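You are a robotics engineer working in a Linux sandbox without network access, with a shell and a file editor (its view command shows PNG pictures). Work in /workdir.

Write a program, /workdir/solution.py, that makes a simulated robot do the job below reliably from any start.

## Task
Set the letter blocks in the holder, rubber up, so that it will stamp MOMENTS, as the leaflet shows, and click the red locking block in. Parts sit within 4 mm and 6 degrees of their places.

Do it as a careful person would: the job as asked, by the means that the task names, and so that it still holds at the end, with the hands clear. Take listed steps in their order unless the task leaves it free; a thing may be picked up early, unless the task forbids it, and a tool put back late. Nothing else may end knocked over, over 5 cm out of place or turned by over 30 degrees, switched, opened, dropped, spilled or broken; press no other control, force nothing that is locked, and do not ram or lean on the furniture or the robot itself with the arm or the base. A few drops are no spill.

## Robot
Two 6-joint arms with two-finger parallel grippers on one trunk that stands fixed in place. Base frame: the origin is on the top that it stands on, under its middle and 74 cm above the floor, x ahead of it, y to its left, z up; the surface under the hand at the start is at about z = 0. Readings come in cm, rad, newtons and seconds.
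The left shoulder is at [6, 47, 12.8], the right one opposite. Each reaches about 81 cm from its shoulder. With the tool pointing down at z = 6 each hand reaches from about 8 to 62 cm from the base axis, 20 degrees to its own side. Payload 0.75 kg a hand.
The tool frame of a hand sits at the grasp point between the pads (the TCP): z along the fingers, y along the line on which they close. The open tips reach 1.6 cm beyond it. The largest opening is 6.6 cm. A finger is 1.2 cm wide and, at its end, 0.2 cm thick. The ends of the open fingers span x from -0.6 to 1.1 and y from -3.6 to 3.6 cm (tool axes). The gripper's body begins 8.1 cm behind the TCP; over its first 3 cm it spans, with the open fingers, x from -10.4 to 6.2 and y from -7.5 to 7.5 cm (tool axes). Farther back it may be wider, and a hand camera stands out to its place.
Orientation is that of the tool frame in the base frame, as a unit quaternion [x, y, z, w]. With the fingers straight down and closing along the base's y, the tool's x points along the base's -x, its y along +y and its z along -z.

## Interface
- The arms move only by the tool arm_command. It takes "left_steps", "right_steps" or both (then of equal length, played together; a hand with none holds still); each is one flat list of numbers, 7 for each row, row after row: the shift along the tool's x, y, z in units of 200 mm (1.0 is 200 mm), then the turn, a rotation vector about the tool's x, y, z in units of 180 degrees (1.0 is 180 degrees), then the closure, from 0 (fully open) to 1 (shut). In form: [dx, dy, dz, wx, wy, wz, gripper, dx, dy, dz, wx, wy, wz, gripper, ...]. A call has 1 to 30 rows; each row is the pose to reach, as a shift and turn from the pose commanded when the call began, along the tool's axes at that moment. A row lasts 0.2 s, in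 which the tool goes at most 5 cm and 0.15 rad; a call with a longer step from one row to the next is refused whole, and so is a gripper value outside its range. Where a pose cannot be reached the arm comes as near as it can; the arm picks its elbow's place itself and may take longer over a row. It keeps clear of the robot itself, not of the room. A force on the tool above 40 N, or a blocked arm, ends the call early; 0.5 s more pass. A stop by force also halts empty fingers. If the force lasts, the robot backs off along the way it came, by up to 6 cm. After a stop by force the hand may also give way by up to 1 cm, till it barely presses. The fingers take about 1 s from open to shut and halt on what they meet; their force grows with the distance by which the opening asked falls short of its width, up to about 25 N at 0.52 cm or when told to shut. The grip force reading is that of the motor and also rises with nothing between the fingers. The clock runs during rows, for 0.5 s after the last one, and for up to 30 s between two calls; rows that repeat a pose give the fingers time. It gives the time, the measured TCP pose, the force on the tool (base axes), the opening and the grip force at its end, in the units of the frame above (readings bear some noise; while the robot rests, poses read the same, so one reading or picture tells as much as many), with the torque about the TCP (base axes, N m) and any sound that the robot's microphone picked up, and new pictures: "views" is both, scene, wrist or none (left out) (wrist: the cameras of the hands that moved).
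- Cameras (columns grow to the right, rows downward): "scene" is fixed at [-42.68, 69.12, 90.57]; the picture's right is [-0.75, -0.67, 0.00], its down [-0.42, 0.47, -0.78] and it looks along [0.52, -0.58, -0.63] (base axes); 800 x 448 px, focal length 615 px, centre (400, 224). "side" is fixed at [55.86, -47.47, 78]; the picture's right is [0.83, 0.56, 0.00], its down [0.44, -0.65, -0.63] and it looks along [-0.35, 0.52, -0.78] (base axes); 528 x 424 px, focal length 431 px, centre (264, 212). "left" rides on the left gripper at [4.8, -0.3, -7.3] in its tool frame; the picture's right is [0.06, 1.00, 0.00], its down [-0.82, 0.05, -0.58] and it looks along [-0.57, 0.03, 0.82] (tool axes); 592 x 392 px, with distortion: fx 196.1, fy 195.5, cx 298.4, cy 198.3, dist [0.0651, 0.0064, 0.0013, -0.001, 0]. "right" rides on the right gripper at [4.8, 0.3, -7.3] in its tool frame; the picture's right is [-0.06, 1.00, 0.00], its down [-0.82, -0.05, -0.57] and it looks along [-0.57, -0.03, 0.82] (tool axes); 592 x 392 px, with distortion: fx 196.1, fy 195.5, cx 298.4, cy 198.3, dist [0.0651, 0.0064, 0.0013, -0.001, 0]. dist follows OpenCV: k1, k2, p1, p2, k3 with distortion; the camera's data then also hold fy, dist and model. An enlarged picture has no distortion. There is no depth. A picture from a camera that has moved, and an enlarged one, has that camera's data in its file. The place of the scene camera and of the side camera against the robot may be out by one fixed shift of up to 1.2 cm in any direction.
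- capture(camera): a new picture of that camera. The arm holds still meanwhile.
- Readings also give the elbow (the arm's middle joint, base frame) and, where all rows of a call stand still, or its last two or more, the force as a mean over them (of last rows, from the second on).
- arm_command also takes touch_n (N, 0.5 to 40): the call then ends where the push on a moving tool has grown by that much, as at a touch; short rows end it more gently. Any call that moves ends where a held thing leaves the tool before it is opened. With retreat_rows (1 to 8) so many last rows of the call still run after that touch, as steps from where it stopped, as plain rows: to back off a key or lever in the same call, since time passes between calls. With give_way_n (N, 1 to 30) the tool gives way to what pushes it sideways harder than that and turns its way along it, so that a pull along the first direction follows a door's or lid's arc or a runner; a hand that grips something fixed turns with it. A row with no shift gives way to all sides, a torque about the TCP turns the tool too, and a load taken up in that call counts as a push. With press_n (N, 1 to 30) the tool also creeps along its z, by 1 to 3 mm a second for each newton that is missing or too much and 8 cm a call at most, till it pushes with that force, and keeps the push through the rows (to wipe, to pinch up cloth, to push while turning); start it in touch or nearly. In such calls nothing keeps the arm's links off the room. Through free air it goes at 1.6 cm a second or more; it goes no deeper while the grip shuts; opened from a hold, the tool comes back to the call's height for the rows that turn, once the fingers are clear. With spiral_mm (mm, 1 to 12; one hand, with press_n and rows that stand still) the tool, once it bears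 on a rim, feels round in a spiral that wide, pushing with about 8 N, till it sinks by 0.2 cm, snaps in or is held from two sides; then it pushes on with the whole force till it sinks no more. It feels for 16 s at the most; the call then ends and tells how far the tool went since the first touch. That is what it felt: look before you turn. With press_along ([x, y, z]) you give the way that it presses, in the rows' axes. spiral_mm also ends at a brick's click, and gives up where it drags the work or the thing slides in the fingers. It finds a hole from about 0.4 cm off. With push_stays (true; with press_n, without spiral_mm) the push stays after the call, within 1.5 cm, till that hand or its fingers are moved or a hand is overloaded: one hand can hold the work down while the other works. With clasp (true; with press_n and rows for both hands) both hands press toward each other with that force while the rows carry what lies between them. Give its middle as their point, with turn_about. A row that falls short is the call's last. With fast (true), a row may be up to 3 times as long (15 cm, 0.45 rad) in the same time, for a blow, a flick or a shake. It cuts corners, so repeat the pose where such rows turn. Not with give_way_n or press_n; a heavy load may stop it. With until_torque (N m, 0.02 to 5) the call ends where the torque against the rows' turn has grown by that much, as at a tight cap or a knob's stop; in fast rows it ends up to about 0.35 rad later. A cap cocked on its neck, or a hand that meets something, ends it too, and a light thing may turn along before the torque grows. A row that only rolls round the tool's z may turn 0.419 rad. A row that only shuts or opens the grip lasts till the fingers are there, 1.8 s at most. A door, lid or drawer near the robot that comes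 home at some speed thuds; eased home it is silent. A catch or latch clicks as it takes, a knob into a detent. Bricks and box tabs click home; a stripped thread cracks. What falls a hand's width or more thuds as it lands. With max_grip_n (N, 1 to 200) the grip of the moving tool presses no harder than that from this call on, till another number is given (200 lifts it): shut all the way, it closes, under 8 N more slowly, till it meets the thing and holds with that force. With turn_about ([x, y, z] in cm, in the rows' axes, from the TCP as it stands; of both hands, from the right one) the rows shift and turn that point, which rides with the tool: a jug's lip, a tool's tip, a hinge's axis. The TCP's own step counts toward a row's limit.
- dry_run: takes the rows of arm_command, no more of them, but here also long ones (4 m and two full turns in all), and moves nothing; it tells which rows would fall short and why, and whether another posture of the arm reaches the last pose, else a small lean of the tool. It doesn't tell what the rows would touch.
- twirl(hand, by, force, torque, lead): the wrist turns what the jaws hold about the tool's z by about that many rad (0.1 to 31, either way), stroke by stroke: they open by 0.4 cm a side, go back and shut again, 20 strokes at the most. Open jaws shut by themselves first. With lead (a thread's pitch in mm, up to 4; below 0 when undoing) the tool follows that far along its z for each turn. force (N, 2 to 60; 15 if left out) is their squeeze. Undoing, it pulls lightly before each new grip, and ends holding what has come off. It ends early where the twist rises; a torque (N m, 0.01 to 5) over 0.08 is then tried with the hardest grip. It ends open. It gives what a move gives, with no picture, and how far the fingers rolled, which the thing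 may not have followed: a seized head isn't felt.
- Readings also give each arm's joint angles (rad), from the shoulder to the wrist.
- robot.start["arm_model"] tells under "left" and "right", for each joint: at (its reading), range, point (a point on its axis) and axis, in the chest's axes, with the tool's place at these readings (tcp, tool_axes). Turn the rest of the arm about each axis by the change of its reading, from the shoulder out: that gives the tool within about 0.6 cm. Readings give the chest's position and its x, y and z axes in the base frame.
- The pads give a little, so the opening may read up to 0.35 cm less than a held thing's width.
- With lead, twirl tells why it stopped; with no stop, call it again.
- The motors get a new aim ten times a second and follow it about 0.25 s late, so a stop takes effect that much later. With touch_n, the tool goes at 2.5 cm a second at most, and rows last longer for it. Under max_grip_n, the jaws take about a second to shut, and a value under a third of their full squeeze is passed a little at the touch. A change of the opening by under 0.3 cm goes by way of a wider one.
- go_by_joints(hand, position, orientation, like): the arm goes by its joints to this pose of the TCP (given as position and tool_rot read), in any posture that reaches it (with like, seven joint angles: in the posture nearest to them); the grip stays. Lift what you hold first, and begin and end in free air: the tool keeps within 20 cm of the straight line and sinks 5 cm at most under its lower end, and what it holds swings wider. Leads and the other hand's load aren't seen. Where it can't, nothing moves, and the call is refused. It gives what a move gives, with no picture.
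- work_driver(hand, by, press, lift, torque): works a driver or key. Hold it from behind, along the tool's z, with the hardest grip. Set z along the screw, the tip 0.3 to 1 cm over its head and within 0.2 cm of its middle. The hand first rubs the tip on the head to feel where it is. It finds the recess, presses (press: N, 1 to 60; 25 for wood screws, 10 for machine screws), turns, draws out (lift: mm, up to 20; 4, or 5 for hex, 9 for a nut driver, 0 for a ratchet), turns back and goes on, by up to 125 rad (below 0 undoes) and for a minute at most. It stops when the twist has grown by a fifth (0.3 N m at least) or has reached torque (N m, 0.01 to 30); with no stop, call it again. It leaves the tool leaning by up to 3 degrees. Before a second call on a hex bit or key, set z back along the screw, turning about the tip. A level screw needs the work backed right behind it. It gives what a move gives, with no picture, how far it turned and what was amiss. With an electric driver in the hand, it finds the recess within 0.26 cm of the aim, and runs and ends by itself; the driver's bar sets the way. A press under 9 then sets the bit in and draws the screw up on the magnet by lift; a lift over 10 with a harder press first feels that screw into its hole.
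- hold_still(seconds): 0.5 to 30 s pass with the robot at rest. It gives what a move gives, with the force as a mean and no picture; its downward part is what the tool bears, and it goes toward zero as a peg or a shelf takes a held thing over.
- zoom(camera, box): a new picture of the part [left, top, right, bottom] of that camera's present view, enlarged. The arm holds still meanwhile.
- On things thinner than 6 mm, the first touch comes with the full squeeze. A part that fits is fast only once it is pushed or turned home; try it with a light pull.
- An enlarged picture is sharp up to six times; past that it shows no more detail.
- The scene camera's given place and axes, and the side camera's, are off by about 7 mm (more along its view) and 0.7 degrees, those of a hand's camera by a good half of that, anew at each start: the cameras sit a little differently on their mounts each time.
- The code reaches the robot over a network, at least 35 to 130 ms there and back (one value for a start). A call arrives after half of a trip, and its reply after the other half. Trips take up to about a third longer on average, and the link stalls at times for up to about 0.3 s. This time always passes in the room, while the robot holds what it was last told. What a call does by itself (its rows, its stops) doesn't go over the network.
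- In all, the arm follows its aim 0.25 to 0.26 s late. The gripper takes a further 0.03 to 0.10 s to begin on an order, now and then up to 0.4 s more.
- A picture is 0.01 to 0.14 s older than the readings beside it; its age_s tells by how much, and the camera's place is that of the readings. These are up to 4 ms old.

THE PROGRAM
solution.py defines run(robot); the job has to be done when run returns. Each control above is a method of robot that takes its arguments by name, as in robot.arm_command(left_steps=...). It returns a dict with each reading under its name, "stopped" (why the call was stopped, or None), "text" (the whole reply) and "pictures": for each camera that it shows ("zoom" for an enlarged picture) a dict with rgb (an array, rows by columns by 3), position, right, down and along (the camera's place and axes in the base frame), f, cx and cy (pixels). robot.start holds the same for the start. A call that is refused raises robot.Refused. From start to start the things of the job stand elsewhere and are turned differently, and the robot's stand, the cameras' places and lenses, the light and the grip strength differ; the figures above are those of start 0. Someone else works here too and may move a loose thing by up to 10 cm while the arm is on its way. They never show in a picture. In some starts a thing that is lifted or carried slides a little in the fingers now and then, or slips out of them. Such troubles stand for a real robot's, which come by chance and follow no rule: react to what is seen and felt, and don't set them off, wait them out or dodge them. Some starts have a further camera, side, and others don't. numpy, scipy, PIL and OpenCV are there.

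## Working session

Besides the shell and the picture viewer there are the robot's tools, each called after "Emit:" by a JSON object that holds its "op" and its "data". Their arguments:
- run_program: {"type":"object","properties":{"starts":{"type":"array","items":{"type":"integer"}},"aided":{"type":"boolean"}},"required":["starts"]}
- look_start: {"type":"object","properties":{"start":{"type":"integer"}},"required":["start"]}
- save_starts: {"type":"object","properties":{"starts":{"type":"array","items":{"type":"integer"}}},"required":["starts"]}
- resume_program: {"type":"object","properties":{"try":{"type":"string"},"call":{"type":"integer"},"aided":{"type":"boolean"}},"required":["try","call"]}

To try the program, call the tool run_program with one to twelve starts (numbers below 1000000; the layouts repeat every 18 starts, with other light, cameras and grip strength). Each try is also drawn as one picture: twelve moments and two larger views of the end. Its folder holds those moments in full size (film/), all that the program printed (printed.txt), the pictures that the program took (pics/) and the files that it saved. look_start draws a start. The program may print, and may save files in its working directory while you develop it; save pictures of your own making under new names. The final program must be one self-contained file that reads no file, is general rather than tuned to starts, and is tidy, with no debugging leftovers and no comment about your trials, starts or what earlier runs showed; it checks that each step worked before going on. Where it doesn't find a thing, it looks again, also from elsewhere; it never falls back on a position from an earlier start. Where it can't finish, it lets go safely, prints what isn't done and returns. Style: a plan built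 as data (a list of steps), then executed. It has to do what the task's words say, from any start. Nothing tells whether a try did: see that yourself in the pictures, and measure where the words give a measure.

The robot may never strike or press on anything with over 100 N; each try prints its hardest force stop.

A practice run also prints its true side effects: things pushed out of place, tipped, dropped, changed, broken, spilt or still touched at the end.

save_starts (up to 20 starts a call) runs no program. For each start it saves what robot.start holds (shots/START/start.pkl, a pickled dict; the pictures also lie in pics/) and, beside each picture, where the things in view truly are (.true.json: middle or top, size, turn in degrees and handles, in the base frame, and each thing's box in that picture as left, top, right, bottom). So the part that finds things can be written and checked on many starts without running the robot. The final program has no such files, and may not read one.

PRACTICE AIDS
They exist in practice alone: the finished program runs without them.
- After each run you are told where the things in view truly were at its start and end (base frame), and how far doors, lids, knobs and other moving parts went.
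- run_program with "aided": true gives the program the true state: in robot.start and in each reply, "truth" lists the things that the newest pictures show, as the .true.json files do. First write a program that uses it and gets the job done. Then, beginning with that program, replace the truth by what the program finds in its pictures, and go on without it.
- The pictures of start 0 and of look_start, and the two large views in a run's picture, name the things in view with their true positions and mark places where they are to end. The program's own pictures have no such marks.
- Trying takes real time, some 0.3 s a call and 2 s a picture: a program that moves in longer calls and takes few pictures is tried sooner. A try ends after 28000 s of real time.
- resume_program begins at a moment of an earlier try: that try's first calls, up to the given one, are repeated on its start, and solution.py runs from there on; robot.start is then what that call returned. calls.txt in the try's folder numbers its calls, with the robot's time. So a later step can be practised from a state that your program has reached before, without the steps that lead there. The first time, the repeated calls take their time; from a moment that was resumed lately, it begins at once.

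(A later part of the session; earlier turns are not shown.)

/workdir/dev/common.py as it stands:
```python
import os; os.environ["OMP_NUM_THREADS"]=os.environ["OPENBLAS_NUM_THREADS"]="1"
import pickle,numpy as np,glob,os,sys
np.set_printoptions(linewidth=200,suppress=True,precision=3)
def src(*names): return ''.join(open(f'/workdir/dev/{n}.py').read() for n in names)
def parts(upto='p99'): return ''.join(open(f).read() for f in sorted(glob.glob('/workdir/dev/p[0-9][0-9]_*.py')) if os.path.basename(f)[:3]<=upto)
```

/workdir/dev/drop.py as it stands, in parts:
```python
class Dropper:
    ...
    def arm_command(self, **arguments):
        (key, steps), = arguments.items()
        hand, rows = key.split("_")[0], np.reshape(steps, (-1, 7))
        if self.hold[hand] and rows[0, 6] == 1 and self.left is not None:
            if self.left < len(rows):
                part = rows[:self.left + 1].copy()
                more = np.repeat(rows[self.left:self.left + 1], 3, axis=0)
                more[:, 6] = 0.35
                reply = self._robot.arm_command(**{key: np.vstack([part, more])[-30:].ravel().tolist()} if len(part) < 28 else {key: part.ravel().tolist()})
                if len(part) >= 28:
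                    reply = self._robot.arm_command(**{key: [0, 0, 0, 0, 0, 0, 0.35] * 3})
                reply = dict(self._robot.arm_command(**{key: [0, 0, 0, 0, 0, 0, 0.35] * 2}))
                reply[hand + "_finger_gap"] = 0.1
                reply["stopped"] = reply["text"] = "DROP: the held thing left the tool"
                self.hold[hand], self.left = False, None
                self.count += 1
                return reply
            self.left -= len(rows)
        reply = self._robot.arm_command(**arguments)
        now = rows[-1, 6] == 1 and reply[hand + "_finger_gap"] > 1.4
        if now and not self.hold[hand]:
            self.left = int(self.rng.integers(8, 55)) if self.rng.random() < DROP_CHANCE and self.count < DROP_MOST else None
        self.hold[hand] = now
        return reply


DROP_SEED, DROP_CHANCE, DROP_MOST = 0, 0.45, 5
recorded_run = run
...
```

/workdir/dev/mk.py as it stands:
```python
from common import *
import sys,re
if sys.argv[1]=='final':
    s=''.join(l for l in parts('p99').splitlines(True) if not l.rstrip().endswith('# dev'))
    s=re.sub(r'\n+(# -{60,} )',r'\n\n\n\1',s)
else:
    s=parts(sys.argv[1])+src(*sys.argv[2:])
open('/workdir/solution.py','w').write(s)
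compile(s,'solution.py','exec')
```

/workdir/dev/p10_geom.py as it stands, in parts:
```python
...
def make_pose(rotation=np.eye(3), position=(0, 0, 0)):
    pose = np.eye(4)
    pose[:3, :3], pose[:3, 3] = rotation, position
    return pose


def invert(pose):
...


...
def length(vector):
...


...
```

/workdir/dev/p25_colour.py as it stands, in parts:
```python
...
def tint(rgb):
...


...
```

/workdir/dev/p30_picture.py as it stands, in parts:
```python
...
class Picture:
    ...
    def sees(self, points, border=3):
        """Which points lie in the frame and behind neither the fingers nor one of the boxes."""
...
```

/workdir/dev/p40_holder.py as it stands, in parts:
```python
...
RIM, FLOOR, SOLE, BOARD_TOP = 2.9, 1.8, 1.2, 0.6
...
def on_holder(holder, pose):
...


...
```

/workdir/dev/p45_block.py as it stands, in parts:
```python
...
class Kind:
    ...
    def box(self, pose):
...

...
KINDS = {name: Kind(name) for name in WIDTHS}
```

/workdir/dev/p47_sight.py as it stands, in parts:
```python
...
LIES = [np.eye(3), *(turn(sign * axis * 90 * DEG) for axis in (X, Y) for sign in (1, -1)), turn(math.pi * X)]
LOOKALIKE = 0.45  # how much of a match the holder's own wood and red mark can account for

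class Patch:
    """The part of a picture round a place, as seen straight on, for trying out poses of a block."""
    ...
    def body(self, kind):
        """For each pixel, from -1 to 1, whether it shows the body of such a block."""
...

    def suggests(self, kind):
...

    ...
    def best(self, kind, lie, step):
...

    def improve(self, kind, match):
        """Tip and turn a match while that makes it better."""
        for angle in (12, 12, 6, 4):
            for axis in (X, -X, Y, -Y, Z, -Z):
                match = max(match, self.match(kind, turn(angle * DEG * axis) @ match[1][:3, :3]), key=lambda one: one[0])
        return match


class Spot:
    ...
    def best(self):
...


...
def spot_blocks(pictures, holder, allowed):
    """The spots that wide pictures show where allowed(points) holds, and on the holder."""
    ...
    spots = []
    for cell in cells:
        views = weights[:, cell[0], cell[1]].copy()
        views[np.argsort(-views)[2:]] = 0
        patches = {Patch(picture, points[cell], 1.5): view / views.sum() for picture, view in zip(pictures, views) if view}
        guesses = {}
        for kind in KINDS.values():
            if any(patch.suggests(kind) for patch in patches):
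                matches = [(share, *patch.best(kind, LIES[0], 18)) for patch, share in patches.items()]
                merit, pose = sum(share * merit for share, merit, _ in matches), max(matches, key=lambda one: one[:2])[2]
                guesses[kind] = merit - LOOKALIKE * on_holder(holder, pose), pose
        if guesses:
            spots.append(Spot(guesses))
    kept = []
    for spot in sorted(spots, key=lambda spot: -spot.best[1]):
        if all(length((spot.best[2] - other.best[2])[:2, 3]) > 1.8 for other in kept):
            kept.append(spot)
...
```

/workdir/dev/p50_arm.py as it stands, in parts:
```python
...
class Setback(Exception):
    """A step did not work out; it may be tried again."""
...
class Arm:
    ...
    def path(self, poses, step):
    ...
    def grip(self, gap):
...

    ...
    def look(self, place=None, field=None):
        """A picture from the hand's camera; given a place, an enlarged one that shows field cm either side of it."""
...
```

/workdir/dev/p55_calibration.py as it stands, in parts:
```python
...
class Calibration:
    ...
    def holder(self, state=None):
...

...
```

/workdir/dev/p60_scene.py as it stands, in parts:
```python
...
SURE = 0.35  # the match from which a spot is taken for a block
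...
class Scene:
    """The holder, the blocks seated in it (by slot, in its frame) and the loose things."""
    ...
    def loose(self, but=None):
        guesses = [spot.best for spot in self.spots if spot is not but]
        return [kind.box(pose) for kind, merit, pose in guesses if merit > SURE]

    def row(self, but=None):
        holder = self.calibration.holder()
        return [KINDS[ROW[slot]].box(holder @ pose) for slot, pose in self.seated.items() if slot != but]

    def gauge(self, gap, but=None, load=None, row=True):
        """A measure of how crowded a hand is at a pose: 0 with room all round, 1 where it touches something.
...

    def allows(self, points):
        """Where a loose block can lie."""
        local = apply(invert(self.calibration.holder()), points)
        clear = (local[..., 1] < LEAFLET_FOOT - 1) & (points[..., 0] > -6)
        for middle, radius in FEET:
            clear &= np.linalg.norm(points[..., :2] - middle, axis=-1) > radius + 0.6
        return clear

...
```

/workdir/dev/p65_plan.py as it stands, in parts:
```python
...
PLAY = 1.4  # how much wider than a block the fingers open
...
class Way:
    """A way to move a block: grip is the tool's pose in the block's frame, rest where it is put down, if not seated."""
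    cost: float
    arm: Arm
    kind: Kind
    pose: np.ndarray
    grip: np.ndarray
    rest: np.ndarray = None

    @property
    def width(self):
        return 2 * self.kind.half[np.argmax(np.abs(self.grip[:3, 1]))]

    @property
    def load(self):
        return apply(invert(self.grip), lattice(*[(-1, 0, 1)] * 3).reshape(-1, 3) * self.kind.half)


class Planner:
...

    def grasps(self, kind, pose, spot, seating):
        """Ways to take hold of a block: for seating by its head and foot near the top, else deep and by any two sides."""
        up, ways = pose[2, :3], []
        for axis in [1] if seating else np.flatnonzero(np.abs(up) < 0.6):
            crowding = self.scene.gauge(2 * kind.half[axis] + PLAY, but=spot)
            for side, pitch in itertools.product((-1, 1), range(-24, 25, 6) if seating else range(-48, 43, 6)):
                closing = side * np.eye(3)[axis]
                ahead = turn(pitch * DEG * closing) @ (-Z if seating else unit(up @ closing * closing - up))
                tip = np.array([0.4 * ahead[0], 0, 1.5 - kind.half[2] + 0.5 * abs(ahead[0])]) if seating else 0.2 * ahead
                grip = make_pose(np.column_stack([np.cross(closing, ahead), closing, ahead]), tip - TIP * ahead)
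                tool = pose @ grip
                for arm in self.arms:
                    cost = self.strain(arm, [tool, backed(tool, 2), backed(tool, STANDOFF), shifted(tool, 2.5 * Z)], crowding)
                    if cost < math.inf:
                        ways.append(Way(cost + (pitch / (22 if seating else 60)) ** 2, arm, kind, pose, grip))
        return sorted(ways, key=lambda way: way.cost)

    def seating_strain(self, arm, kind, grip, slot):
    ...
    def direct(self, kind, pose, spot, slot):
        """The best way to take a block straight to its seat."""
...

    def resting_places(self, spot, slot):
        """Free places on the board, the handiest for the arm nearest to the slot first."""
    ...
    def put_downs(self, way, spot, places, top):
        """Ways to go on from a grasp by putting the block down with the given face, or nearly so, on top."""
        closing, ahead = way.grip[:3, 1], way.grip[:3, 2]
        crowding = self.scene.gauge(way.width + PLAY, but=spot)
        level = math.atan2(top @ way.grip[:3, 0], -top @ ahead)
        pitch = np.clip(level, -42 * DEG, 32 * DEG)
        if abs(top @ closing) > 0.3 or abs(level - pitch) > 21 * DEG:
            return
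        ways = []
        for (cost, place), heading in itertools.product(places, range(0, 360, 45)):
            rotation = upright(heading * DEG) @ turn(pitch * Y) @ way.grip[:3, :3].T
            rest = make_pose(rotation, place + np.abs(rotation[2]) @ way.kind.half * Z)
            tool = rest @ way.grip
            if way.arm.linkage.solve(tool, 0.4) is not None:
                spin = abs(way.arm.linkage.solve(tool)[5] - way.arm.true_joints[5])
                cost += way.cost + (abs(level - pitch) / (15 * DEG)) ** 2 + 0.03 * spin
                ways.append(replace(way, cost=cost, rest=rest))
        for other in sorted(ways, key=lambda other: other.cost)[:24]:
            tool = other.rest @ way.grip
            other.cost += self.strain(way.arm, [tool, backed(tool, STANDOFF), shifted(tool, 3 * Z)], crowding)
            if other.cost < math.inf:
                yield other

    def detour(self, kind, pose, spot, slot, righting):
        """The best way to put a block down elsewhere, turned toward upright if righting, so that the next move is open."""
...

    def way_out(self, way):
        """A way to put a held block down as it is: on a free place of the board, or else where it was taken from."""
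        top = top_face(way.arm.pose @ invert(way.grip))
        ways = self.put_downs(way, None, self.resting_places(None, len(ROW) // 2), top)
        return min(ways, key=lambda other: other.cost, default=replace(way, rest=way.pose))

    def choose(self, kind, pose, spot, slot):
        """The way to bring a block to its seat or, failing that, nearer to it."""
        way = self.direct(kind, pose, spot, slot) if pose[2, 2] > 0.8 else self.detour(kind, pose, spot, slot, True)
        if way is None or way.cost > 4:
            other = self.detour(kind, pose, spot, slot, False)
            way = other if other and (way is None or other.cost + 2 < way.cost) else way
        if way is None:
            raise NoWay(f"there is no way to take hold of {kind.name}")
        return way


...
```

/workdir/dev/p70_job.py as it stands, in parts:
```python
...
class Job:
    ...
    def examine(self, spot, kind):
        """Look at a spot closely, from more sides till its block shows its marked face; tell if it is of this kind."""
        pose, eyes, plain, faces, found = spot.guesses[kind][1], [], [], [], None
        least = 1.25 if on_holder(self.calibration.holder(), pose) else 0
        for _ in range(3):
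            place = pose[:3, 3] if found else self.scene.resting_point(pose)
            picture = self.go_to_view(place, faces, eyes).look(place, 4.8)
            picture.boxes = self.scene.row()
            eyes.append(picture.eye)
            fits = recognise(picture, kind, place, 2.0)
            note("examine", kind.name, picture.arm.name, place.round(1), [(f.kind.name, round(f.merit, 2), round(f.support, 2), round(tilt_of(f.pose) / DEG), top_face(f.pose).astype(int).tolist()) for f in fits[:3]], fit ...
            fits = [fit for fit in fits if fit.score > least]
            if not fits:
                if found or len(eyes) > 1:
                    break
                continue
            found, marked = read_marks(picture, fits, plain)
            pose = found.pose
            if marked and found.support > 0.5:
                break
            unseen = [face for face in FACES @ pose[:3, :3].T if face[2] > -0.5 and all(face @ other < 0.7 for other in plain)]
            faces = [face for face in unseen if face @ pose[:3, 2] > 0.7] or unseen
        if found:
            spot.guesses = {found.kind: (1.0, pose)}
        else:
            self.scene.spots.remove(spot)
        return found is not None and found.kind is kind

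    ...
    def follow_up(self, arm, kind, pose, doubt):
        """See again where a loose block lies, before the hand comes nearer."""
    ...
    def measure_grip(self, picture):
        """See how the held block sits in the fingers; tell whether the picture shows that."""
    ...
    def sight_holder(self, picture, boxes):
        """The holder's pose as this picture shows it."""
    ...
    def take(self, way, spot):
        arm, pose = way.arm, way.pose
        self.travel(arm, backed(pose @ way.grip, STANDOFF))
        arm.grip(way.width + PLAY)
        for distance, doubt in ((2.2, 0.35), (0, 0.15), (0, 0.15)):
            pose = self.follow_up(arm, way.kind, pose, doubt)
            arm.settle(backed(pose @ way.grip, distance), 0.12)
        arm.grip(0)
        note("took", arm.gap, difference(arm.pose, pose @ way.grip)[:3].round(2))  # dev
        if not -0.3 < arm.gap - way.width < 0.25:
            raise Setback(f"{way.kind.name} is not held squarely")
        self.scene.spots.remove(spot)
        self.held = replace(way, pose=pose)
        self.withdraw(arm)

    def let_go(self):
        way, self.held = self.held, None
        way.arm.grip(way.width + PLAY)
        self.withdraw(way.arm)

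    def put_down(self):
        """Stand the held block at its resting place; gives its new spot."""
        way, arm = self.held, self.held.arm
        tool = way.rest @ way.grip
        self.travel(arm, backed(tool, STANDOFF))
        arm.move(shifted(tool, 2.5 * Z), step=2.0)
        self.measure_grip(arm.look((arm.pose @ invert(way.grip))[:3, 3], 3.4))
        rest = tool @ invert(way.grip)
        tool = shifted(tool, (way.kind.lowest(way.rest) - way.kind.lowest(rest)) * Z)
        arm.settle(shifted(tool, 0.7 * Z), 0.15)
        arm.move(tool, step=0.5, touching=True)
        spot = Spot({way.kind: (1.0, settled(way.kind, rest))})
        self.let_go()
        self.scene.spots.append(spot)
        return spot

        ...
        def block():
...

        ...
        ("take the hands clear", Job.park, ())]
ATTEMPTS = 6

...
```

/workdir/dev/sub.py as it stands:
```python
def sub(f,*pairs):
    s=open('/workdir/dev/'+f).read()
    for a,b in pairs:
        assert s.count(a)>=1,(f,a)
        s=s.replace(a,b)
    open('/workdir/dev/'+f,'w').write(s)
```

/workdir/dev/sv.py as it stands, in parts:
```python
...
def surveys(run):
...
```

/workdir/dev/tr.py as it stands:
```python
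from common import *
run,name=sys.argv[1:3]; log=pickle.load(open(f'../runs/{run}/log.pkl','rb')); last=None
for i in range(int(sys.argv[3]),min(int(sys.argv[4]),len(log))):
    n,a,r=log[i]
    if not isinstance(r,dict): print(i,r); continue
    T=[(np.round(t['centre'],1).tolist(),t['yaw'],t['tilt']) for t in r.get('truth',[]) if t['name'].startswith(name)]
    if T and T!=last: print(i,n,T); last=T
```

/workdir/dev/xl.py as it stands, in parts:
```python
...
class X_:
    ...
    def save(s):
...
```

```bash
cd /workdir/dev; n(){ awk -F'[][]' "\$2>=$2 && \$2<=$3" ../runs/$1/notes.txt | grep -vE "\] (holder|entry|in|down|home|seated|marks|follow|grip) " | cut -c1-230; }; n 025_start128 425 565; python tr.py 025_start128 orange 425 565 | tail -5; echo;  n 025_start137 200 460; python tr.py 025_start137 pink 200 460 | cut -c1-120 | awk 'NR<4 || NR%4==0'
```

```text
[426] took 2.92 [ 0.04 -0.04 -0.09]
[428] PRINT set T in slot 6: the left arm was stopped: DROP: the held thing left the tool
[454] survey [0.82 0.87 0.82 0.86 0.84 0.75 0.79 0.76 0.78 0.79] [25.   -1.03 -1.56] A:1.65[35  3] T:1.20[28 20] S:0.75[ 19 -13] R:0.71[ 30 -21] red:0.51[14 -1]
[457] examine T left [27.8 20.1  1.9] [(T, 1.67, 0.78, 1, [0, 0, 1]), (T, 1.67, 0.78, 1, [0, 0, 1])]
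[457] way T left 0.1 1 None
[466] took 2.9 [ 0.05 -0.05  0.04]
[472] PRINT set T in slot 6: the left arm was stopped: DROP: the held thing left the tool
[519] survey [0.8  0.86 0.81 0.81 0.82 0.87 0.52 0.74 0.81 0.78 0.73 0.79 0.76 0.7  0.76 0.71 0.48 0.71 0.75 0.72] [24.97 -1.02 -1.56] A:1.66[36  3] T:0.94[24  5] R:0.73[ 30 -21] S:0.61[ 19 -13] R:0.52[14 53] red:0.49[14 -1]
[522] examine T left [24.   4.6  3.5] [(T, 1.56, 0.64, 27, [0, 0, 1])]
[522] PRINT set T in slot 6: there is no way to take hold of T
[560] survey [0.8  0.84 0.76 0.82 0.83 0.85 0.78 0.82 0.85 0.73 0.79 0.76 0.76 0.79 0.76 0.6  0.72 0.76] [25.04 -1.   -1.56] A:1.66[35  3] S:0.97[ 19 -13] T:0.86[25  4] R:0.78[ 30 -21] red:0.50[14 -1]
[562] examine T left [24.5  4.3  3.5] [(T, 1.57, 0.64, 27, [0, 0, 1])]
[562] PRINT set T in slot 6: there is no way to take hold of T
428 arm_command [([28.3, 20.2, 2.0], -162.0, 0)]
467 arm_command [([28.3, 20.2, 7.6], -162.0, 0)]
468 arm_command [([25.1, 4.5, 7.0], -90.0, 10)]
470 arm_command [([25.4, 5.0, 5.0], -90.0, 11)]
472 arm_command [([25.2, 4.6, 3.7], -89.0, 26)]

[202] PRINT set M in slot 3: the right arm was stopped: DROP: the held thing left the tool
[228] survey [0.77 0.82 0.83 0.82 0.81 0.77 0.78 0.74 0.84 0.83] [25.13 -6.14 -1.58] A:1.64[36 -3] T:1.19[26 10] E:1.06[  8 -17] N:1.02[43 -5] R:0.77[ 29 -26] S:0.67[15 -7] red:0.66[18 18] R:0.28[ 5 -1]
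[228] PRINT set M in slot 3: M is not in sight
[270] survey [0.78 0.83 0.83 0.83 0.8  0.81 0.8  0.76 0.82 0.75 0.75 0.76 0.73 0.84 0.84 0.59 0.71 0.75 0.76 0.76] [25.13 -6.12 -1.58] A:1.59[36 -3] T:1.17[26 10] E:1.07[  8 -17] N:1.07[43 -5] R:0.69[ 30 -26] S:0.63[15 -6] red:0.6
[270] PRINT set M in slot 3: M is not in sight
[307] survey [0.76 0.82 0.82 0.83 0.8  0.84 0.8  0.8  0.83 0.75 0.77 0.74 0.84 0.81 0.8  0.65 0.76 0.8 ] [25.23 -6.13 -1.58] A:1.67[36 -3] T:1.16[26 10] N:1.03[43 -5] E:1.00[  7 -17] R:0.77[ 30 -26] S:0.73[15 -7] red:0.60[18 18] R
[309] examine M right [ 18.  -25.7   1.9] [(M, 1.1, 0.76, 2, [0, 1, 0]), (M, 1.1, 0.76, 2, [0, 1, 0]), (M, 1.1, 0.76, 2, [0, -1, 0])]
[311] examine M right [ 19.2 -27.2   1.8] [(M, 1.44, 0.56, 0, [-1, 0, 0]), (M, 1.45, 0.56, 0, [-1, 0, 0])]
[311] way M right 1.0 36 [ 21.6 -33.1]
[321] took 2.9 [-0.04 -0.04 -0.13]
[333] examine M right [ 21.7 -33.3   1.9] [(M, 1.85, 0.7, 0, [0, 0, 1]), (M, 1.85, 0.7, 0, [0, 0, 1])]
[333] way M right 0.0 0 None
[343] took 2.88 [0.03 0.11 0.03]
[351] PRINT set M in slot 3: the right arm was stopped: DROP: the held thing left the tool
[397] survey [0.78 0.83 0.82 0.83 0.79 0.8  0.74 0.74 0.82 0.76 0.77 0.78 0.72 0.79 0.82 0.52 0.68 0.7  0.73 0.77] [25.15 -6.12 -1.58] A:1.59[36 -3] T:1.17[26 10] M:1.13[25 -8] E:1.07[  8 -17] N:1.06[43 -5] R:0.64[ 30 -26] S:0.64[
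[399] examine M right [25.4 -8.2  3.5] [(M, 1.77, 0.68, 8, [0, 0, 1]), (M, 1.68, 0.64, 0, [0, 0, 1])]
[399] PRINT set M in slot 3: there is no way to take hold of M
[437] survey [0.77 0.82 0.83 0.83 0.79 0.8  0.79 0.81 0.8  0.75 0.78 0.72 0.79 0.82 0.74 0.62 0.77 0.78] [25.22 -6.14 -1.58] A:1.61[36 -3] T:1.17[26 10] M:1.10[25 -8] N:1.08[43 -5] E:0.99[  7 -17] S:0.70[15 -6] R:0.69[ 30 -26] red
[439] examine M right [25.4 -8.1  3.5] [(M, 1.57, 0.66, 3, [0, 0, 1]), (M, 1.56, 0.63, 1, [0, 0, 1])]
[439] way M right 0.0 3 None
[449] took 2.9 [-0.14 -0.04 -0.16]
[456] PRINT set M in slot 3: the right arm was stopped: DROP: the held thing left the tool
[460] PRINT Not done: set M in slot 3; set E in slot 4; set N in slot 5; set T in slot 6; set S in slot 7; check the letters; click the red locking block in; check the whole row
200 zoom [([19.6, -27.4, 4.7], -24.0, 84), ([25.4, -14.7, 3.2], -90.0, 0)]
201 arm_command [([19.7, -27.3, 3.0], -20.0, 84), ([25.4, -14.7, 3.2], -90.0, 0)]
202 arm_command [([19.8, -27.4, 2.2], 2.0, 90), ([25.4, -14.7, 3.2], -90.0, 0)]
208 capture [([19.8, -27.4, 2.2], 2.0, 90), ([25.4, -14.7, 3.2], -90.0, 0), ([62.5, -60.0, 2.5], 90.0, 0)]
273 capture [([19.8, -27.4, 2.2], 2.0, 90), ([25.4, -14.7, 3.2], -90.0, 0), ([62.5, -60.0, 2.5], 90.0, 0)]
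306 arm_command [([19.8, -27.4, 2.2], 2.0, 90), ([25.4, -14.7, 3.2], -90.0, 0), ([62.5, -60.0, 2.5], 90.0, 0)]
323 arm_command [([25.6, -36.5, 7.4], 136.0, 11), ([25.4, -14.7, 3.2], -90.0, 0)]
329 arm_command [([22.4, -33.3, 2.2], 135.0, 11), ([25.4, -14.7, 3.2], -90.0, 0)]
345 arm_command [([25.1, -7.4, 6.8], -90.0, 10), ([25.4, -14.7, 3.2], -90.0, 0)]
351 arm_command [([25.4, -8.2, 3.2], -91.0, 0), ([25.4, -14.7, 3.2], -90.0, 0)]
406 capture [([25.4, -8.2, 3.2], -91.0, 0), ([25.4, -14.7, 3.2], -90.0, 0)]
438 arm_command [([25.4, -8.2, 3.2], -91.0, 0), ([25.4, -14.7, 3.2], -90.0, 0)]
453 arm_command [([25.3, -7.5, 5.2], -90.0, 11), ([25.4, -14.7, 3.2], -90.0, 0)]
```

```bash
cd /workdir/dev; cat sv.py t_sv.py nt.py; grep -h survey ../runs/025_start137/notes.txt | sed -n 4,6p | cut -c90-400
```

```text
"""Offline access to the survey pictures of logged runs."""
from common import *
exec(parts('p69')+'\ndef note(*a,**k): pass\n')
class Stub:
    Refused=KeyboardInterrupt
    def __init__(s,start): s.start=start
def truth_of(reply):
    t=reply.get('truth')
    if t is None: return []
    return t['things'] if isinstance(t,dict) and 'things' in t else t
def surveys(run):
    log=pickle.load(open(f'/workdir/runs/{run}/log.pkl','rb'))
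    arms=[Arm(Stub(log[0][2]),n,[]) for n in('left','right')]
    groups=[];last=None;cur=[]
    for i,(n,a,r) in enumerate(log):
        if n=='capture': cur.append(i)
        elif n=='zoom' and cur: groups.append(cur);cur=[]
    if cur: groups.append(cur)
    groups=[g for g in groups]
    first=True
    for g in groups:
        pictures=[]
        for i in g:
            arm=arms[log[i][1]['camera']=='right']
            j=max(k for k in range(i) if log[k][0] in('arm_command','go_by_joints','start') and not isinstance(log[k][2],str))
            arm.take_readings(log[j][2])
            class R:
                Refused=KeyboardInterrupt
                capture=staticmethod(lambda camera: log[i][2])
            arm.robot=R
            pictures.append(arm.look())
        if first:
            for arm in arms:
                own=[p for p in pictures if p.arm is arm]
                gains=np.float32(white_balance([p.rgb for p in own])); arm.balance=arm.balance*gains
                for p in own: p.rgb*=gains
            cal=Calibration(arms); cal.start_afresh(pictures); first=False
        else:
            cal.relax(0.5); [cal.observe_holder(p) for p in pictures]
        T={}
        for i in g:
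            for t in truth_of(log[i][2]): T[(t['name'],tuple(np.round(t['centre'],0)))]=t
        for p in pictures: p.arm.locate(p)
        yield g,pictures,cal,list(T.values())
from sv import *
import time
NAMES={'pink':'M','yellow':'O','green':'E','blue':'N','orange':'T','white':'S','purple':'A','grey':'R','red':'red'}
for run in sys.argv[1:]:
  for g,P,cal,T in surveys(run):
    scene=Scene(cal); scene.surveyed=True
    H=cal.holder()
    hold=[t for t in T if 'stamp holder' in t['name']]
    off=H[:2,3]-np.array(hold[0]['centre'][:2]) if hold else np.zeros(2)
    B=[(NAMES[t['name'].split()[0]],np.array(t['centre'])+np.r_[off,0],t) for t in T if 'block' in t['name']]
    inrow=[b for b in B if b[1][2]>2.9]
    for slot in range(len(inrow)): scene.seated[slot]=scene.seat(slot)
    for p in P: p.boxes=scene.row()+[(make_pose(position=(0, 0, 4)), np.array([3.5, 3.5, 6]))]
    t0=time.time(); spots=spot_blocks(P,H,scene.allows); dt=time.time()-t0
    out=[];used=set()
    for n,c,t in B:
        if c[2]>2.9: continue
        near=[s for s in spots if length(s.best[2][:2,3]-c[:2])<2.0]; used|=set(map(id,near))
        if not near: out.append(f'**{n}:MISS');continue
        s=near[0]; m=s.guesses.get(KINDS[n],(0,))[0]
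        if s.best[0].name!=n or m<0.6: out.append(f"{n}:{m:.2f}"+(f"<{s.best[0].name}{s.best[1]:.2f}" if s.best[0].name!=n else ''))
    def onh(s): return (np.abs(apply(invert(H),s.best[2][:3,3])[:2])-HOLDER).max()<0
    print(run,g[0],f'{dt:.1f}s',len(spots),' '.join(out),'| false:',' '.join(f"{s.best[0].name}{s.best[1]:.2f}{s.best[2][:2,3].round().astype(int).tolist()}" for s in spots if id(s) not in used and s.best[1]>0.33 and not onh(s)),'| holder max',max([round(s.best[1],2) for s in spots if onh(s)],default=0),flush=True)
"""Offline access to noted pictures."""
from sv import *
def noted(run,words):
    L=pickle.load(open(f'/workdir/runs/{run}/log.pkl','rb')); N=pickle.load(open(f'/workdir/runs/{run}/notes.pkl','rb'))
    for k,n in enumerate(N):
        if n[0].split()[1] in words and n[4] is not None:
            name,bal,pose,tool,gap,boxes=n[4]
            p=Picture(list(L[n[1]][2]['pictures'].values())[0],bal); p.pose,p.tool,p.gap,p.boxes=pose,tool,gap,boxes
            p.fingers=finger_screen(p,tool,gap)
            yield n,p,N[k+1:k+6],L[n[1]][2].get('truth',[])
64[36 -3] T:1.19[26 10] E:1.06[  8 -17] N:1.02[43 -5] R:0.77[ 29 -26] S:0.67[15 -7] red:0.66[18 18] R:0.28[ 5 -1]
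0.59 0.71 0.75 0.76 0.76] [25.13 -6.12 -1.58] A:1.59[36 -3] T:1.17[26 10] E:1.07[  8 -17] N:1.07[43 -5] R:0.69[ 30 -26] S:0.63[15 -6] red:0.62[18 18] R:0.36[15 52] R:0.29[ 5 -1]
0.65 0.76 0.8 ] [25.23 -6.13 -1.58] A:1.67[36 -3] T:1.16[26 10] N:1.03[43 -5] E:1.00[  7 -17] R:0.77[ 30 -26] S:0.73[15 -7] red:0.60[18 18] R:0.26[ 5 -1]
```

```bash
cd /workdir/dev; cat > /tmp/b.py <<'EOF'
from sv import *
from PIL import Image
for k,(g,P,cal,T) in enumerate(surveys('025_start137')):
    if g[0]<200 or g[0]>230: continue
    scene=Scene(cal); H=cal.holder(); place=np.array([19.4,-27.5,2.2])
    spots=spot_blocks(P,H,scene.allows)
    for s in spots:
        if length(s.best[2][:2,3]-place[:2])<5: print({k.name:round(v[0],2) for k,v in s.guesses.items()},s.best[2][:3,3])
    ims=[]
    for p in P:
        if p.sees(place[None])[0]:
            pa=Patch(p,place,1.5); K=KINDS['M']
            print(p.arm.name,round(length(p.eye-place)),pa.suggests(K),[round(pa.best(K,l,18)[0],2) for l in (LIES[0],LIES[5])], tint(pa.rgb[26,26]),pa.rgb[26,26])
            ims.append(np.vstack([np.uint8(np.clip(pa.rgb,0,255)),np.uint8(np.dstack([pa.body(K)]*3)*127+127)]))
    Image.fromarray(np.hstack(ims)).resize((len(ims)*160,320),0).save('/workdir/v/a.png')
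    break
EOF
PYTHONPATH=. timeout 500 python /tmp/b.py
```

```text
Traceback (most recent call last):
  File "/tmp/b.py", line 1, in <module>
    from sv import *
  File "/workdir/dev/sv.py", line 3, in <module>
    exec(parts('p69')+'\ndef note(*a,**k): pass\n')
    ~~~~^^^^^^^^^^^^^^^^^^^^^^^^^^^^^^^^^^^^^^^^^^^
  File "<string>", line 9, in <module>
ModuleNotFoundError: No module named 'cv2'
```

View /workdir/v/a.png

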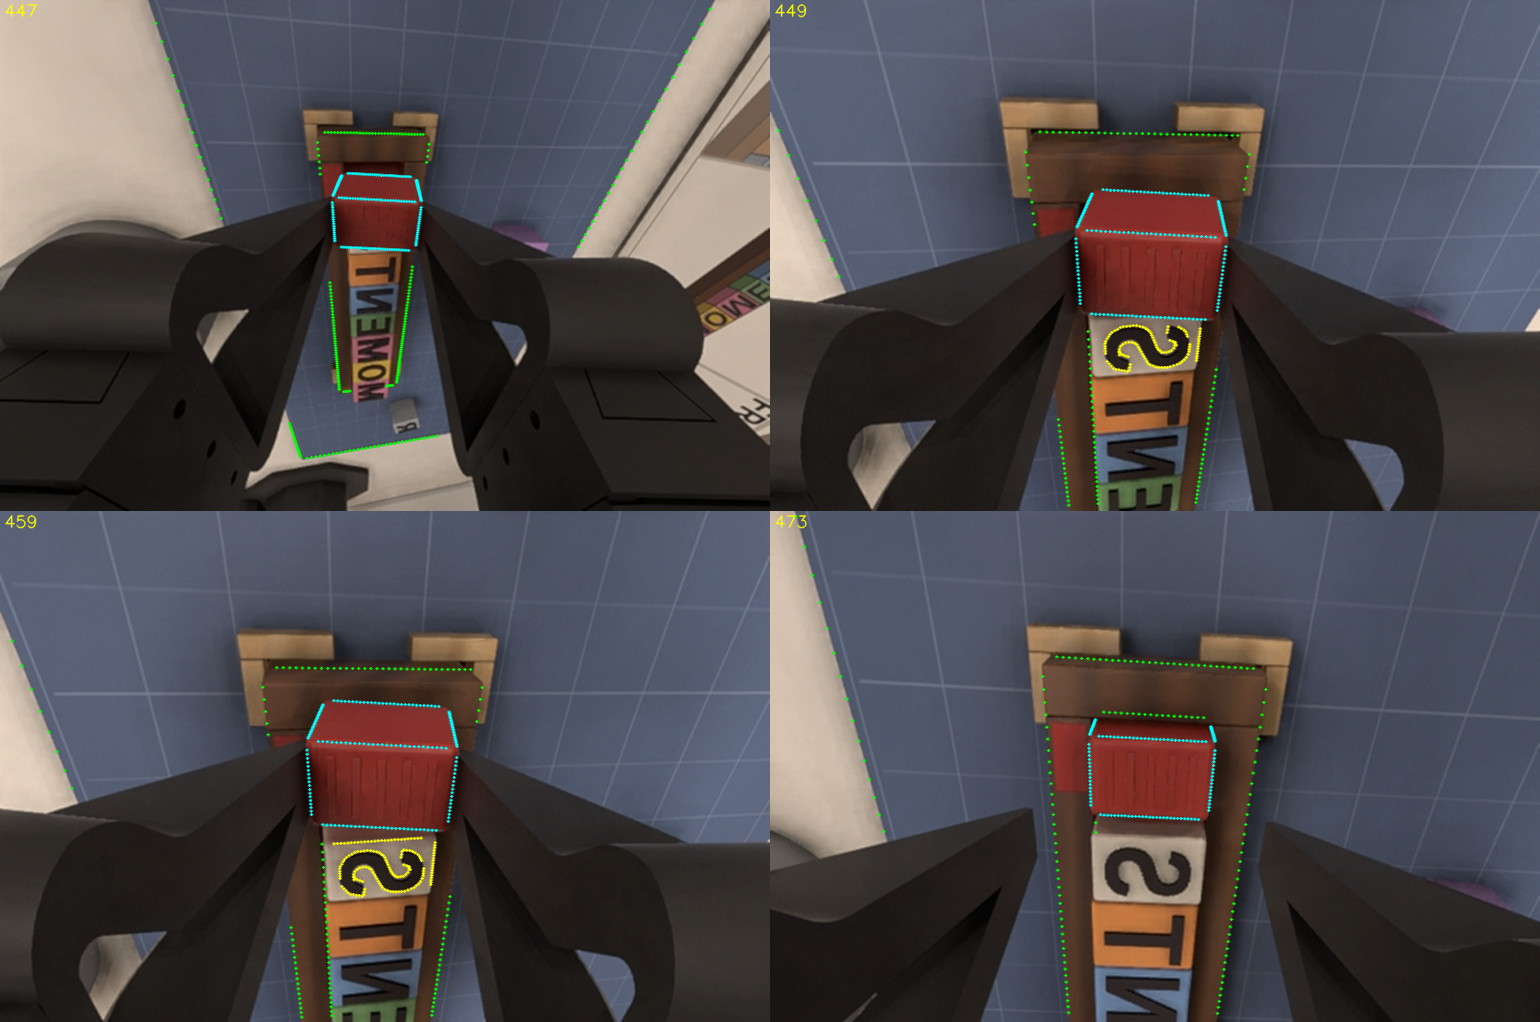

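```bash
cd /workdir/dev; cp /tmp/b.py t_b.py; timeout 500 python t_b.py
```

```text
{'M': np.float64(-0.05), 'S': np.float64(-0.61), 'R': np.float64(-0.66)} [ 17.826 -25.97    2.2  ]
{'M': np.float64(-0.28), 'N': np.float64(-0.17)} [ 21.137 -29.106   2.2  ]
left 79 True [0.39, 0.75] [0.389 0.217] [99.289 64.7   82.318]
left 65 True [0.56, 0.79] [0.393 0.212] [105.903  68.857  87.051]
left 54 True [0.6, 0.92] [0.4   0.218] [103.36  66.61  84.78]
left 47 True [0.37, 0.95] [0.415 0.217] [96.276 60.847 77.523]
left 68 True [0.45, 0.76] [0.401 0.206] [97.835 62.837 79.022]
right 30 True [-0.23, 0.83] [0.367 0.193] [160.711 108.838 133.699]
right 30 True [-0.32, 0.87] [0.377 0.194] [153.731 102.883 126.689]
left 79 True [0.39, 0.75] [0.386 0.217] [107.027  70.184  89.097]
left 65 True [0.6, 0.85] [0.399 0.211] [104.026  67.189  84.844]
left 54 True [0.59, 0.93] [0.395 0.213] [97.104 62.775 79.557]
left 47 True [0.37, 0.95] [0.42  0.225] [93.369 58.623 75.411]
left 68 True [0.39, 0.68] [0.402 0.224] [105.717  68.052  87.109]
left 50 True [0.46, 1.0] [0.38  0.202] [95.357 62.659 78.477]
left 61 True [0.62, 0.93] [0.383 0.211] [96.678 63.365 80.13 ]
left 75 True [0.45, 0.87] [0.38  0.201] [98.18  64.613 80.807]
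right 30 True [-0.2, 0.84] [0.376 0.199] [160.487 107.724 133.135]
right 30 True [-0.34, 0.9] [0.377 0.202] [149.623 100.131 124.281]
right 25 True [-0.36, 0.78] [0.362 0.191] [162.723 110.926 135.994]
right 34 True [0.06, 0.85] [0.272 0.168] [33.722 23.799 29.611]
right 30 True [-0.04, 0.89] [0.374 0.212] [52.137 33.36  43.142]
right 33 True [0.09, 0.98] [0.374 0.218] [74.854 48.974 62.868]
left 79 True [0.37, 0.77] [0.4   0.208] [94.631 60.773 76.667]
left 65 True [0.62, 0.82] [0.396 0.207] [106.394  69.011  86.719]
left 54 True [0.59, 0.94] [0.395 0.216] [107.532  69.858  88.672]
left 47 True [0.38, 0.96] [0.404 0.218] [88.435 56.398 72.064]
left 68 True [0.39, 0.71] [0.395 0.209] [103.267  66.932  84.323]
left 50 True [0.51, 0.84] [0.4   0.222] [106.603  68.819  87.917]
left 55 True [0.52, 0.82] [0.398 0.212] [108.559  70.326  88.861]
right 30 True [-0.2, 0.88] [0.368 0.198] [146.365  98.837 122.255]
right 30 True [-0.35, 0.89] [0.367 0.19 ] [149.526 101.127 123.977]
right 25 True [-0.1, 0.87] [0.362 0.198] [164.993 112.404 138.775]
```

```bash
cd /workdir/dev; cat > /tmp/ed4.py <<'EOF'
import sys; sys.path.insert(0,'/workdir/dev')
from sub import sub
sub('p47_sight.py',
("""    def improve(self, kind, match):""","""    def glance(self, kind):
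        \"\"\"The best match for a block that shows its letter or, counting for less, no letter.\"\"\"
        merit, pose = self.best(kind, LIES[-1], 30)
        return max(self.best(kind, LIES[0], 18), (merit - PLAINNESS, pose), key=lambda one: one[0])

    def improve(self, kind, match):"""),
("*patch.best(kind, LIES[0], 18))","*patch.glance(kind))"),
("LOOKALIKE = 0.45","PLAINNESS = 0.3  # how much less a match counts without a letter\nLOOKALIKE = 0.45"))
EOF
python /tmp/ed4.py; (timeout 570 python t_sv.py 022_start0 022_start2 022_start6 022_start12 022_start15 020_start13 024_start9 020_start5 > /tmp/s1.txt 2>&1 &) ; timeout 560 python t_sv.py 024_start10 024_start14 024_start16 024_start17 024_start7 020_start1 020_start4 017_start2 > /tmp/s2.txt 2>&1; sleep 10; cat /tmp/s1.txt /tmp/s2.txt | cut -c1-250
```

```text
022_start0 6 27.1s 43  | false: R0.33[-2, -4] | holder max 0.13
022_start2 6 22.6s 44 red:0.51 | false: R0.35[5, 0] | holder max 0.07
022_start6 6 25.0s 38 red:0.58 | false:  | holder max 0.03
022_start12 6 22.1s 41  | false: R0.34[-2, -4] | holder max 0.01
022_start12 293 13.6s 31  | false:  | holder max -0.13
022_start15 6 21.1s 37 R:0.53 | false: R0.44[-2, -4] | holder max 0.09
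020_start13 6 19.9s 34 T:0.49 S:0.58 | false: R0.37[5, 0] | holder max 0.16
024_start9 6 17.6s 37  | false: R0.36[-2, -4] | holder max 0.01
020_start5 6 25.1s 43 red:0.49 | false:  | holder max 0.1
024_start10 6 37.8s 71  | false: R0.41[5, 0] | holder max 0.18
024_start14 6 33.6s 67  | false:  | holder max 0.24
024_start16 6 21.1s 44  | false: R0.65[6, -35] | holder max 0.01
024_start17 6 22.1s 45  | false:  | holder max 0.2
024_start7 6 25.0s 48 S:0.59 | false: R0.36[-1, -4] | holder max 0.08
024_start7 233 11.9s 31 S:0.56 red:0.58 | false: R0.35[5, 0] | holder max 0.04
020_start1 6 20.0s 42  | false:  | holder max 0.1
020_start1 73 16.0s 36 S:0.35 R:0.57 | false:  | holder max 0.11
020_start1 125 26.0s 44 S:0.30 | false: R0.45[16, 52] R0.40[4, 37] | holder max 0.14
020_start4 6 25.4s 55  | false: S0.49[-6, 5] | holder max 0.2
017_start2 6 22.6s 43 red:0.56 | false: R0.40[6, -36] R0.34[10, -36] | holder max 0.05
017_start2 258 15.9s 34 red:0.59 R:-0.11<S-0.08 | false: R0.37[4, 1] | holder max 0.05
017_start2 292 17.9s 34 red:0.56 | false:  | holder max 0.11
```

```bash
cd /workdir/dev; cat > /tmp/ed5.py <<'EOF'
import sys; sys.path.insert(0,'/workdir/dev')
from sub import sub
sub('p60_scene.py',
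("""        return [kind.box(pose) for kind, merit, pose in guesses if merit > SURE]
""","""        return [kind.box(pose) for kind, merit, pose in guesses if merit > SURE and self.allows(pose[:3, 3], 1.6)]
"""),
('''    def allows(self, points):
        """Where a loose block can lie."""''','''    def allows(self, points, margin=0.6):
        """Where a loose block can lie, with its middle at least the margin from the robot."""'''),
("> radius + 0.6","> radius + margin"))
sub('p65_plan.py',
('''    """A way to move a block: grip is the tool's pose in the block's frame, rest where it is put down, if not seated."""
''','''    """A way to move a block: grip is the tool's pose in the block's frame, rest where it is put down, if not seated.

    The fingers open by play wider than the block. Unless it is held squarely, its pose is only a nominal one.
    """
'''),
("""    rest: np.ndarray = None

""","""    play: float = PLAY
    squarely: bool = True
    rest: np.ndarray = None

"""),
("""    @property
    def load(self):""","""    @property
    def opening(self):
        return self.width + self.play

    @property
    def load(self):"""),
('''    def grasps(self, kind, pose, spot, seating):
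        """Ways to take hold of a block: for seating by its head and foot near the top, else deep and by any two sides."""
        up, ways = pose[2, :3], []
        for axis in [1] if seating else np.flatnonzero(np.abs(up) < 0.6):
            crowding = self.scene.gauge(2 * kind.half[axis] + PLAY, but=spot)
''','''    def grasps(self, kind, pose, spot, seating, play=PLAY):
        """Ways to take hold of a block: for seating by its head and foot near the top, else deep and by any two sides."""
        up, ways = pose[2, :3], []
        for axis in [1] if seating else np.flatnonzero(np.abs(up) < 0.6):
            crowding = self.scene.gauge(2 * kind.half[axis] + play, but=spot)
'''),
("""arm, kind, pose, grip))
        return sorted(ways, key=lambda way: way.cost)
""","""arm, kind, pose, grip, play))
        if not ways and not seating and play == PLAY:
            return self.grasps(kind, pose, spot, seating, PLAY / 2)
        return sorted(ways, key=lambda way: way.cost)
"""),
("crowding = self.scene.gauge(way.width + PLAY, but=spot)","crowding = self.scene.gauge(way.opening, but=spot)"),
('''    def way_out(self, way):''','''    def lift_off(self, kind, pose, spot, slot):
        """The best way to take a block off the holder however it lies there: with level fingers across the channel."""
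        holder = self.scene.calibration.holder()
        x, y, z = (invert(holder) @ pose)[:3, 3]
        nominal = holder @ make_pose(position=(x, y * (abs(y) > 0.6), z if z > RIM + 2.2 else RIM + 0.6))
        places = self.resting_places(spot, slot)
        across = [way for way in self.grasps(kind, nominal, spot, False, 2 * PLAY) if abs(way.grip[1, 1]) > 0.9]
        ways = (other for way in across[:4] for other in self.put_downs(replace(way, squarely=False), spot, places, Z))
        return min(ways, key=lambda way: way.cost, default=None)

    def way_out(self, way):'''),
("""        way = self.direct(kind, pose, spot, slot) if pose[2, 2] > 0.8 else self.detour(kind, pose, spot, slot, True)
        if way is None or way.cost > 4:
""","""        if on_holder(self.scene.calibration.holder(), pose):
            way = self.lift_off(kind, pose, spot, slot)
        else:
            way = self.direct(kind, pose, spot, slot) if pose[2, 2] > 0.8 else self.detour(kind, pose, spot, slot, True)
        if way is None or way.cost > 4:
"""))
sub('p70_job.py',
("""            if marked and found.support > 0.5:
""","""            if marked and found.support > 0.5 or on_holder(holder, pose):
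"""),
("""        least = 1.25 if on_holder(self.calibration.holder(), pose) else 0
""","""        holder = self.calibration.holder()
        least = 1.25 if on_holder(holder, pose) else 0
"""),
("""        arm.grip(way.width + PLAY)
        for distance, doubt in ((2.2, 0.35), (0, 0.15), (0, 0.15)):
            pose = self.follow_up(arm, way.kind, pose, doubt)
""","""        arm.grip(way.opening)
        for distance, doubt in ((2.2, 0.35), (0, 0.15), (0, 0.15)):
            if way.squarely:
                pose = self.follow_up(arm, way.kind, pose, doubt)
            else:
                self.sight_holder(arm.look(pose[:3, 3], 20), self.scene.row())
"""),
("        if not -0.3 < arm.gap - way.width < 0.25:\n            raise Setback(f\"{way.kind.name} is not held squarely\")",
 "        if not arm.holding or way.squarely and not -0.3 < arm.gap - way.width < 0.25:\n            raise Setback(f\"{way.kind.name} is not held properly\")"),
("way.arm.grip(way.width + PLAY)","way.arm.grip(way.opening)"),
("""        self.measure_grip(arm.look((arm.pose @ invert(way.grip))[:3, 3], 3.4))
""","""        if way.squarely:
            self.measure_grip(arm.look((arm.pose @ invert(way.grip))[:3, 3], 3.4))
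"""),
("ATTEMPTS = 6","ATTEMPTS = 8"))
EOF
python /tmp/ed5.py; cat > t_over.py <<'EOF'
from common import *
tot=over=onh=0
for run in sorted(glob.glob('../runs/02[24]_start*')):
    log=pickle.load(open(run+'/log.pkl','rb')); H=None; last={}; seated=0; t0=0
    for n,a,r in log:
        if not isinstance(r,dict): continue
        for t in r.get('truth',[]):
            if 'stamp holder' in t['name']: H=np.array(t['centre'])
        if n!='arm_command': continue
        (k,s),=a.items(); h=k[:-6]; p=np.array(r[h+'_position'])
        if s[6]==1 and h in last and H is not None and last[h][1]:
            N=len(s)//7; P=np.linspace(last[h][0],p,N+1)[1:]; P=np.vstack([P,[p]*3]); P=P[P[:,2]>5.5]
            end=-10.2+np.r_[0,np.cumsum([3.1,2.7,3.1,2.2,2.5,2.4,2,2])][min(seated,8)]
            tot+=len(P); o=(abs(P[:,0]-H[0])<1.6)&(P[:,1]-H[1]>-10.2)&(P[:,1]-H[1]<end); over+=o.sum(); onh+=((abs(P[:,0]-H[0])<2.8)&(abs(P[:,1]-H[1])<11.4)&~o).sum()
        if s[6]<1 and h in last and last[h][1] and H is not None and abs(p[0]-H[0])<2 and abs(p[1]-H[1])<11: seated+=1
        last[h]=(p,s[6]==1)
print(tot,over/tot,onh/tot)
EOF
python t_over.py
```

```text
10608 0.011783559577677225 0.6776018099547512
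```

```bash
cd /workdir/dev; sed -i 's/integers(8, 55)/integers(20, 62)/; s/= 0, 0.45, 5/= 1, 0.5, 6/' drop.py; python mk.py p99 rec drop
```

```text
(no output)
```

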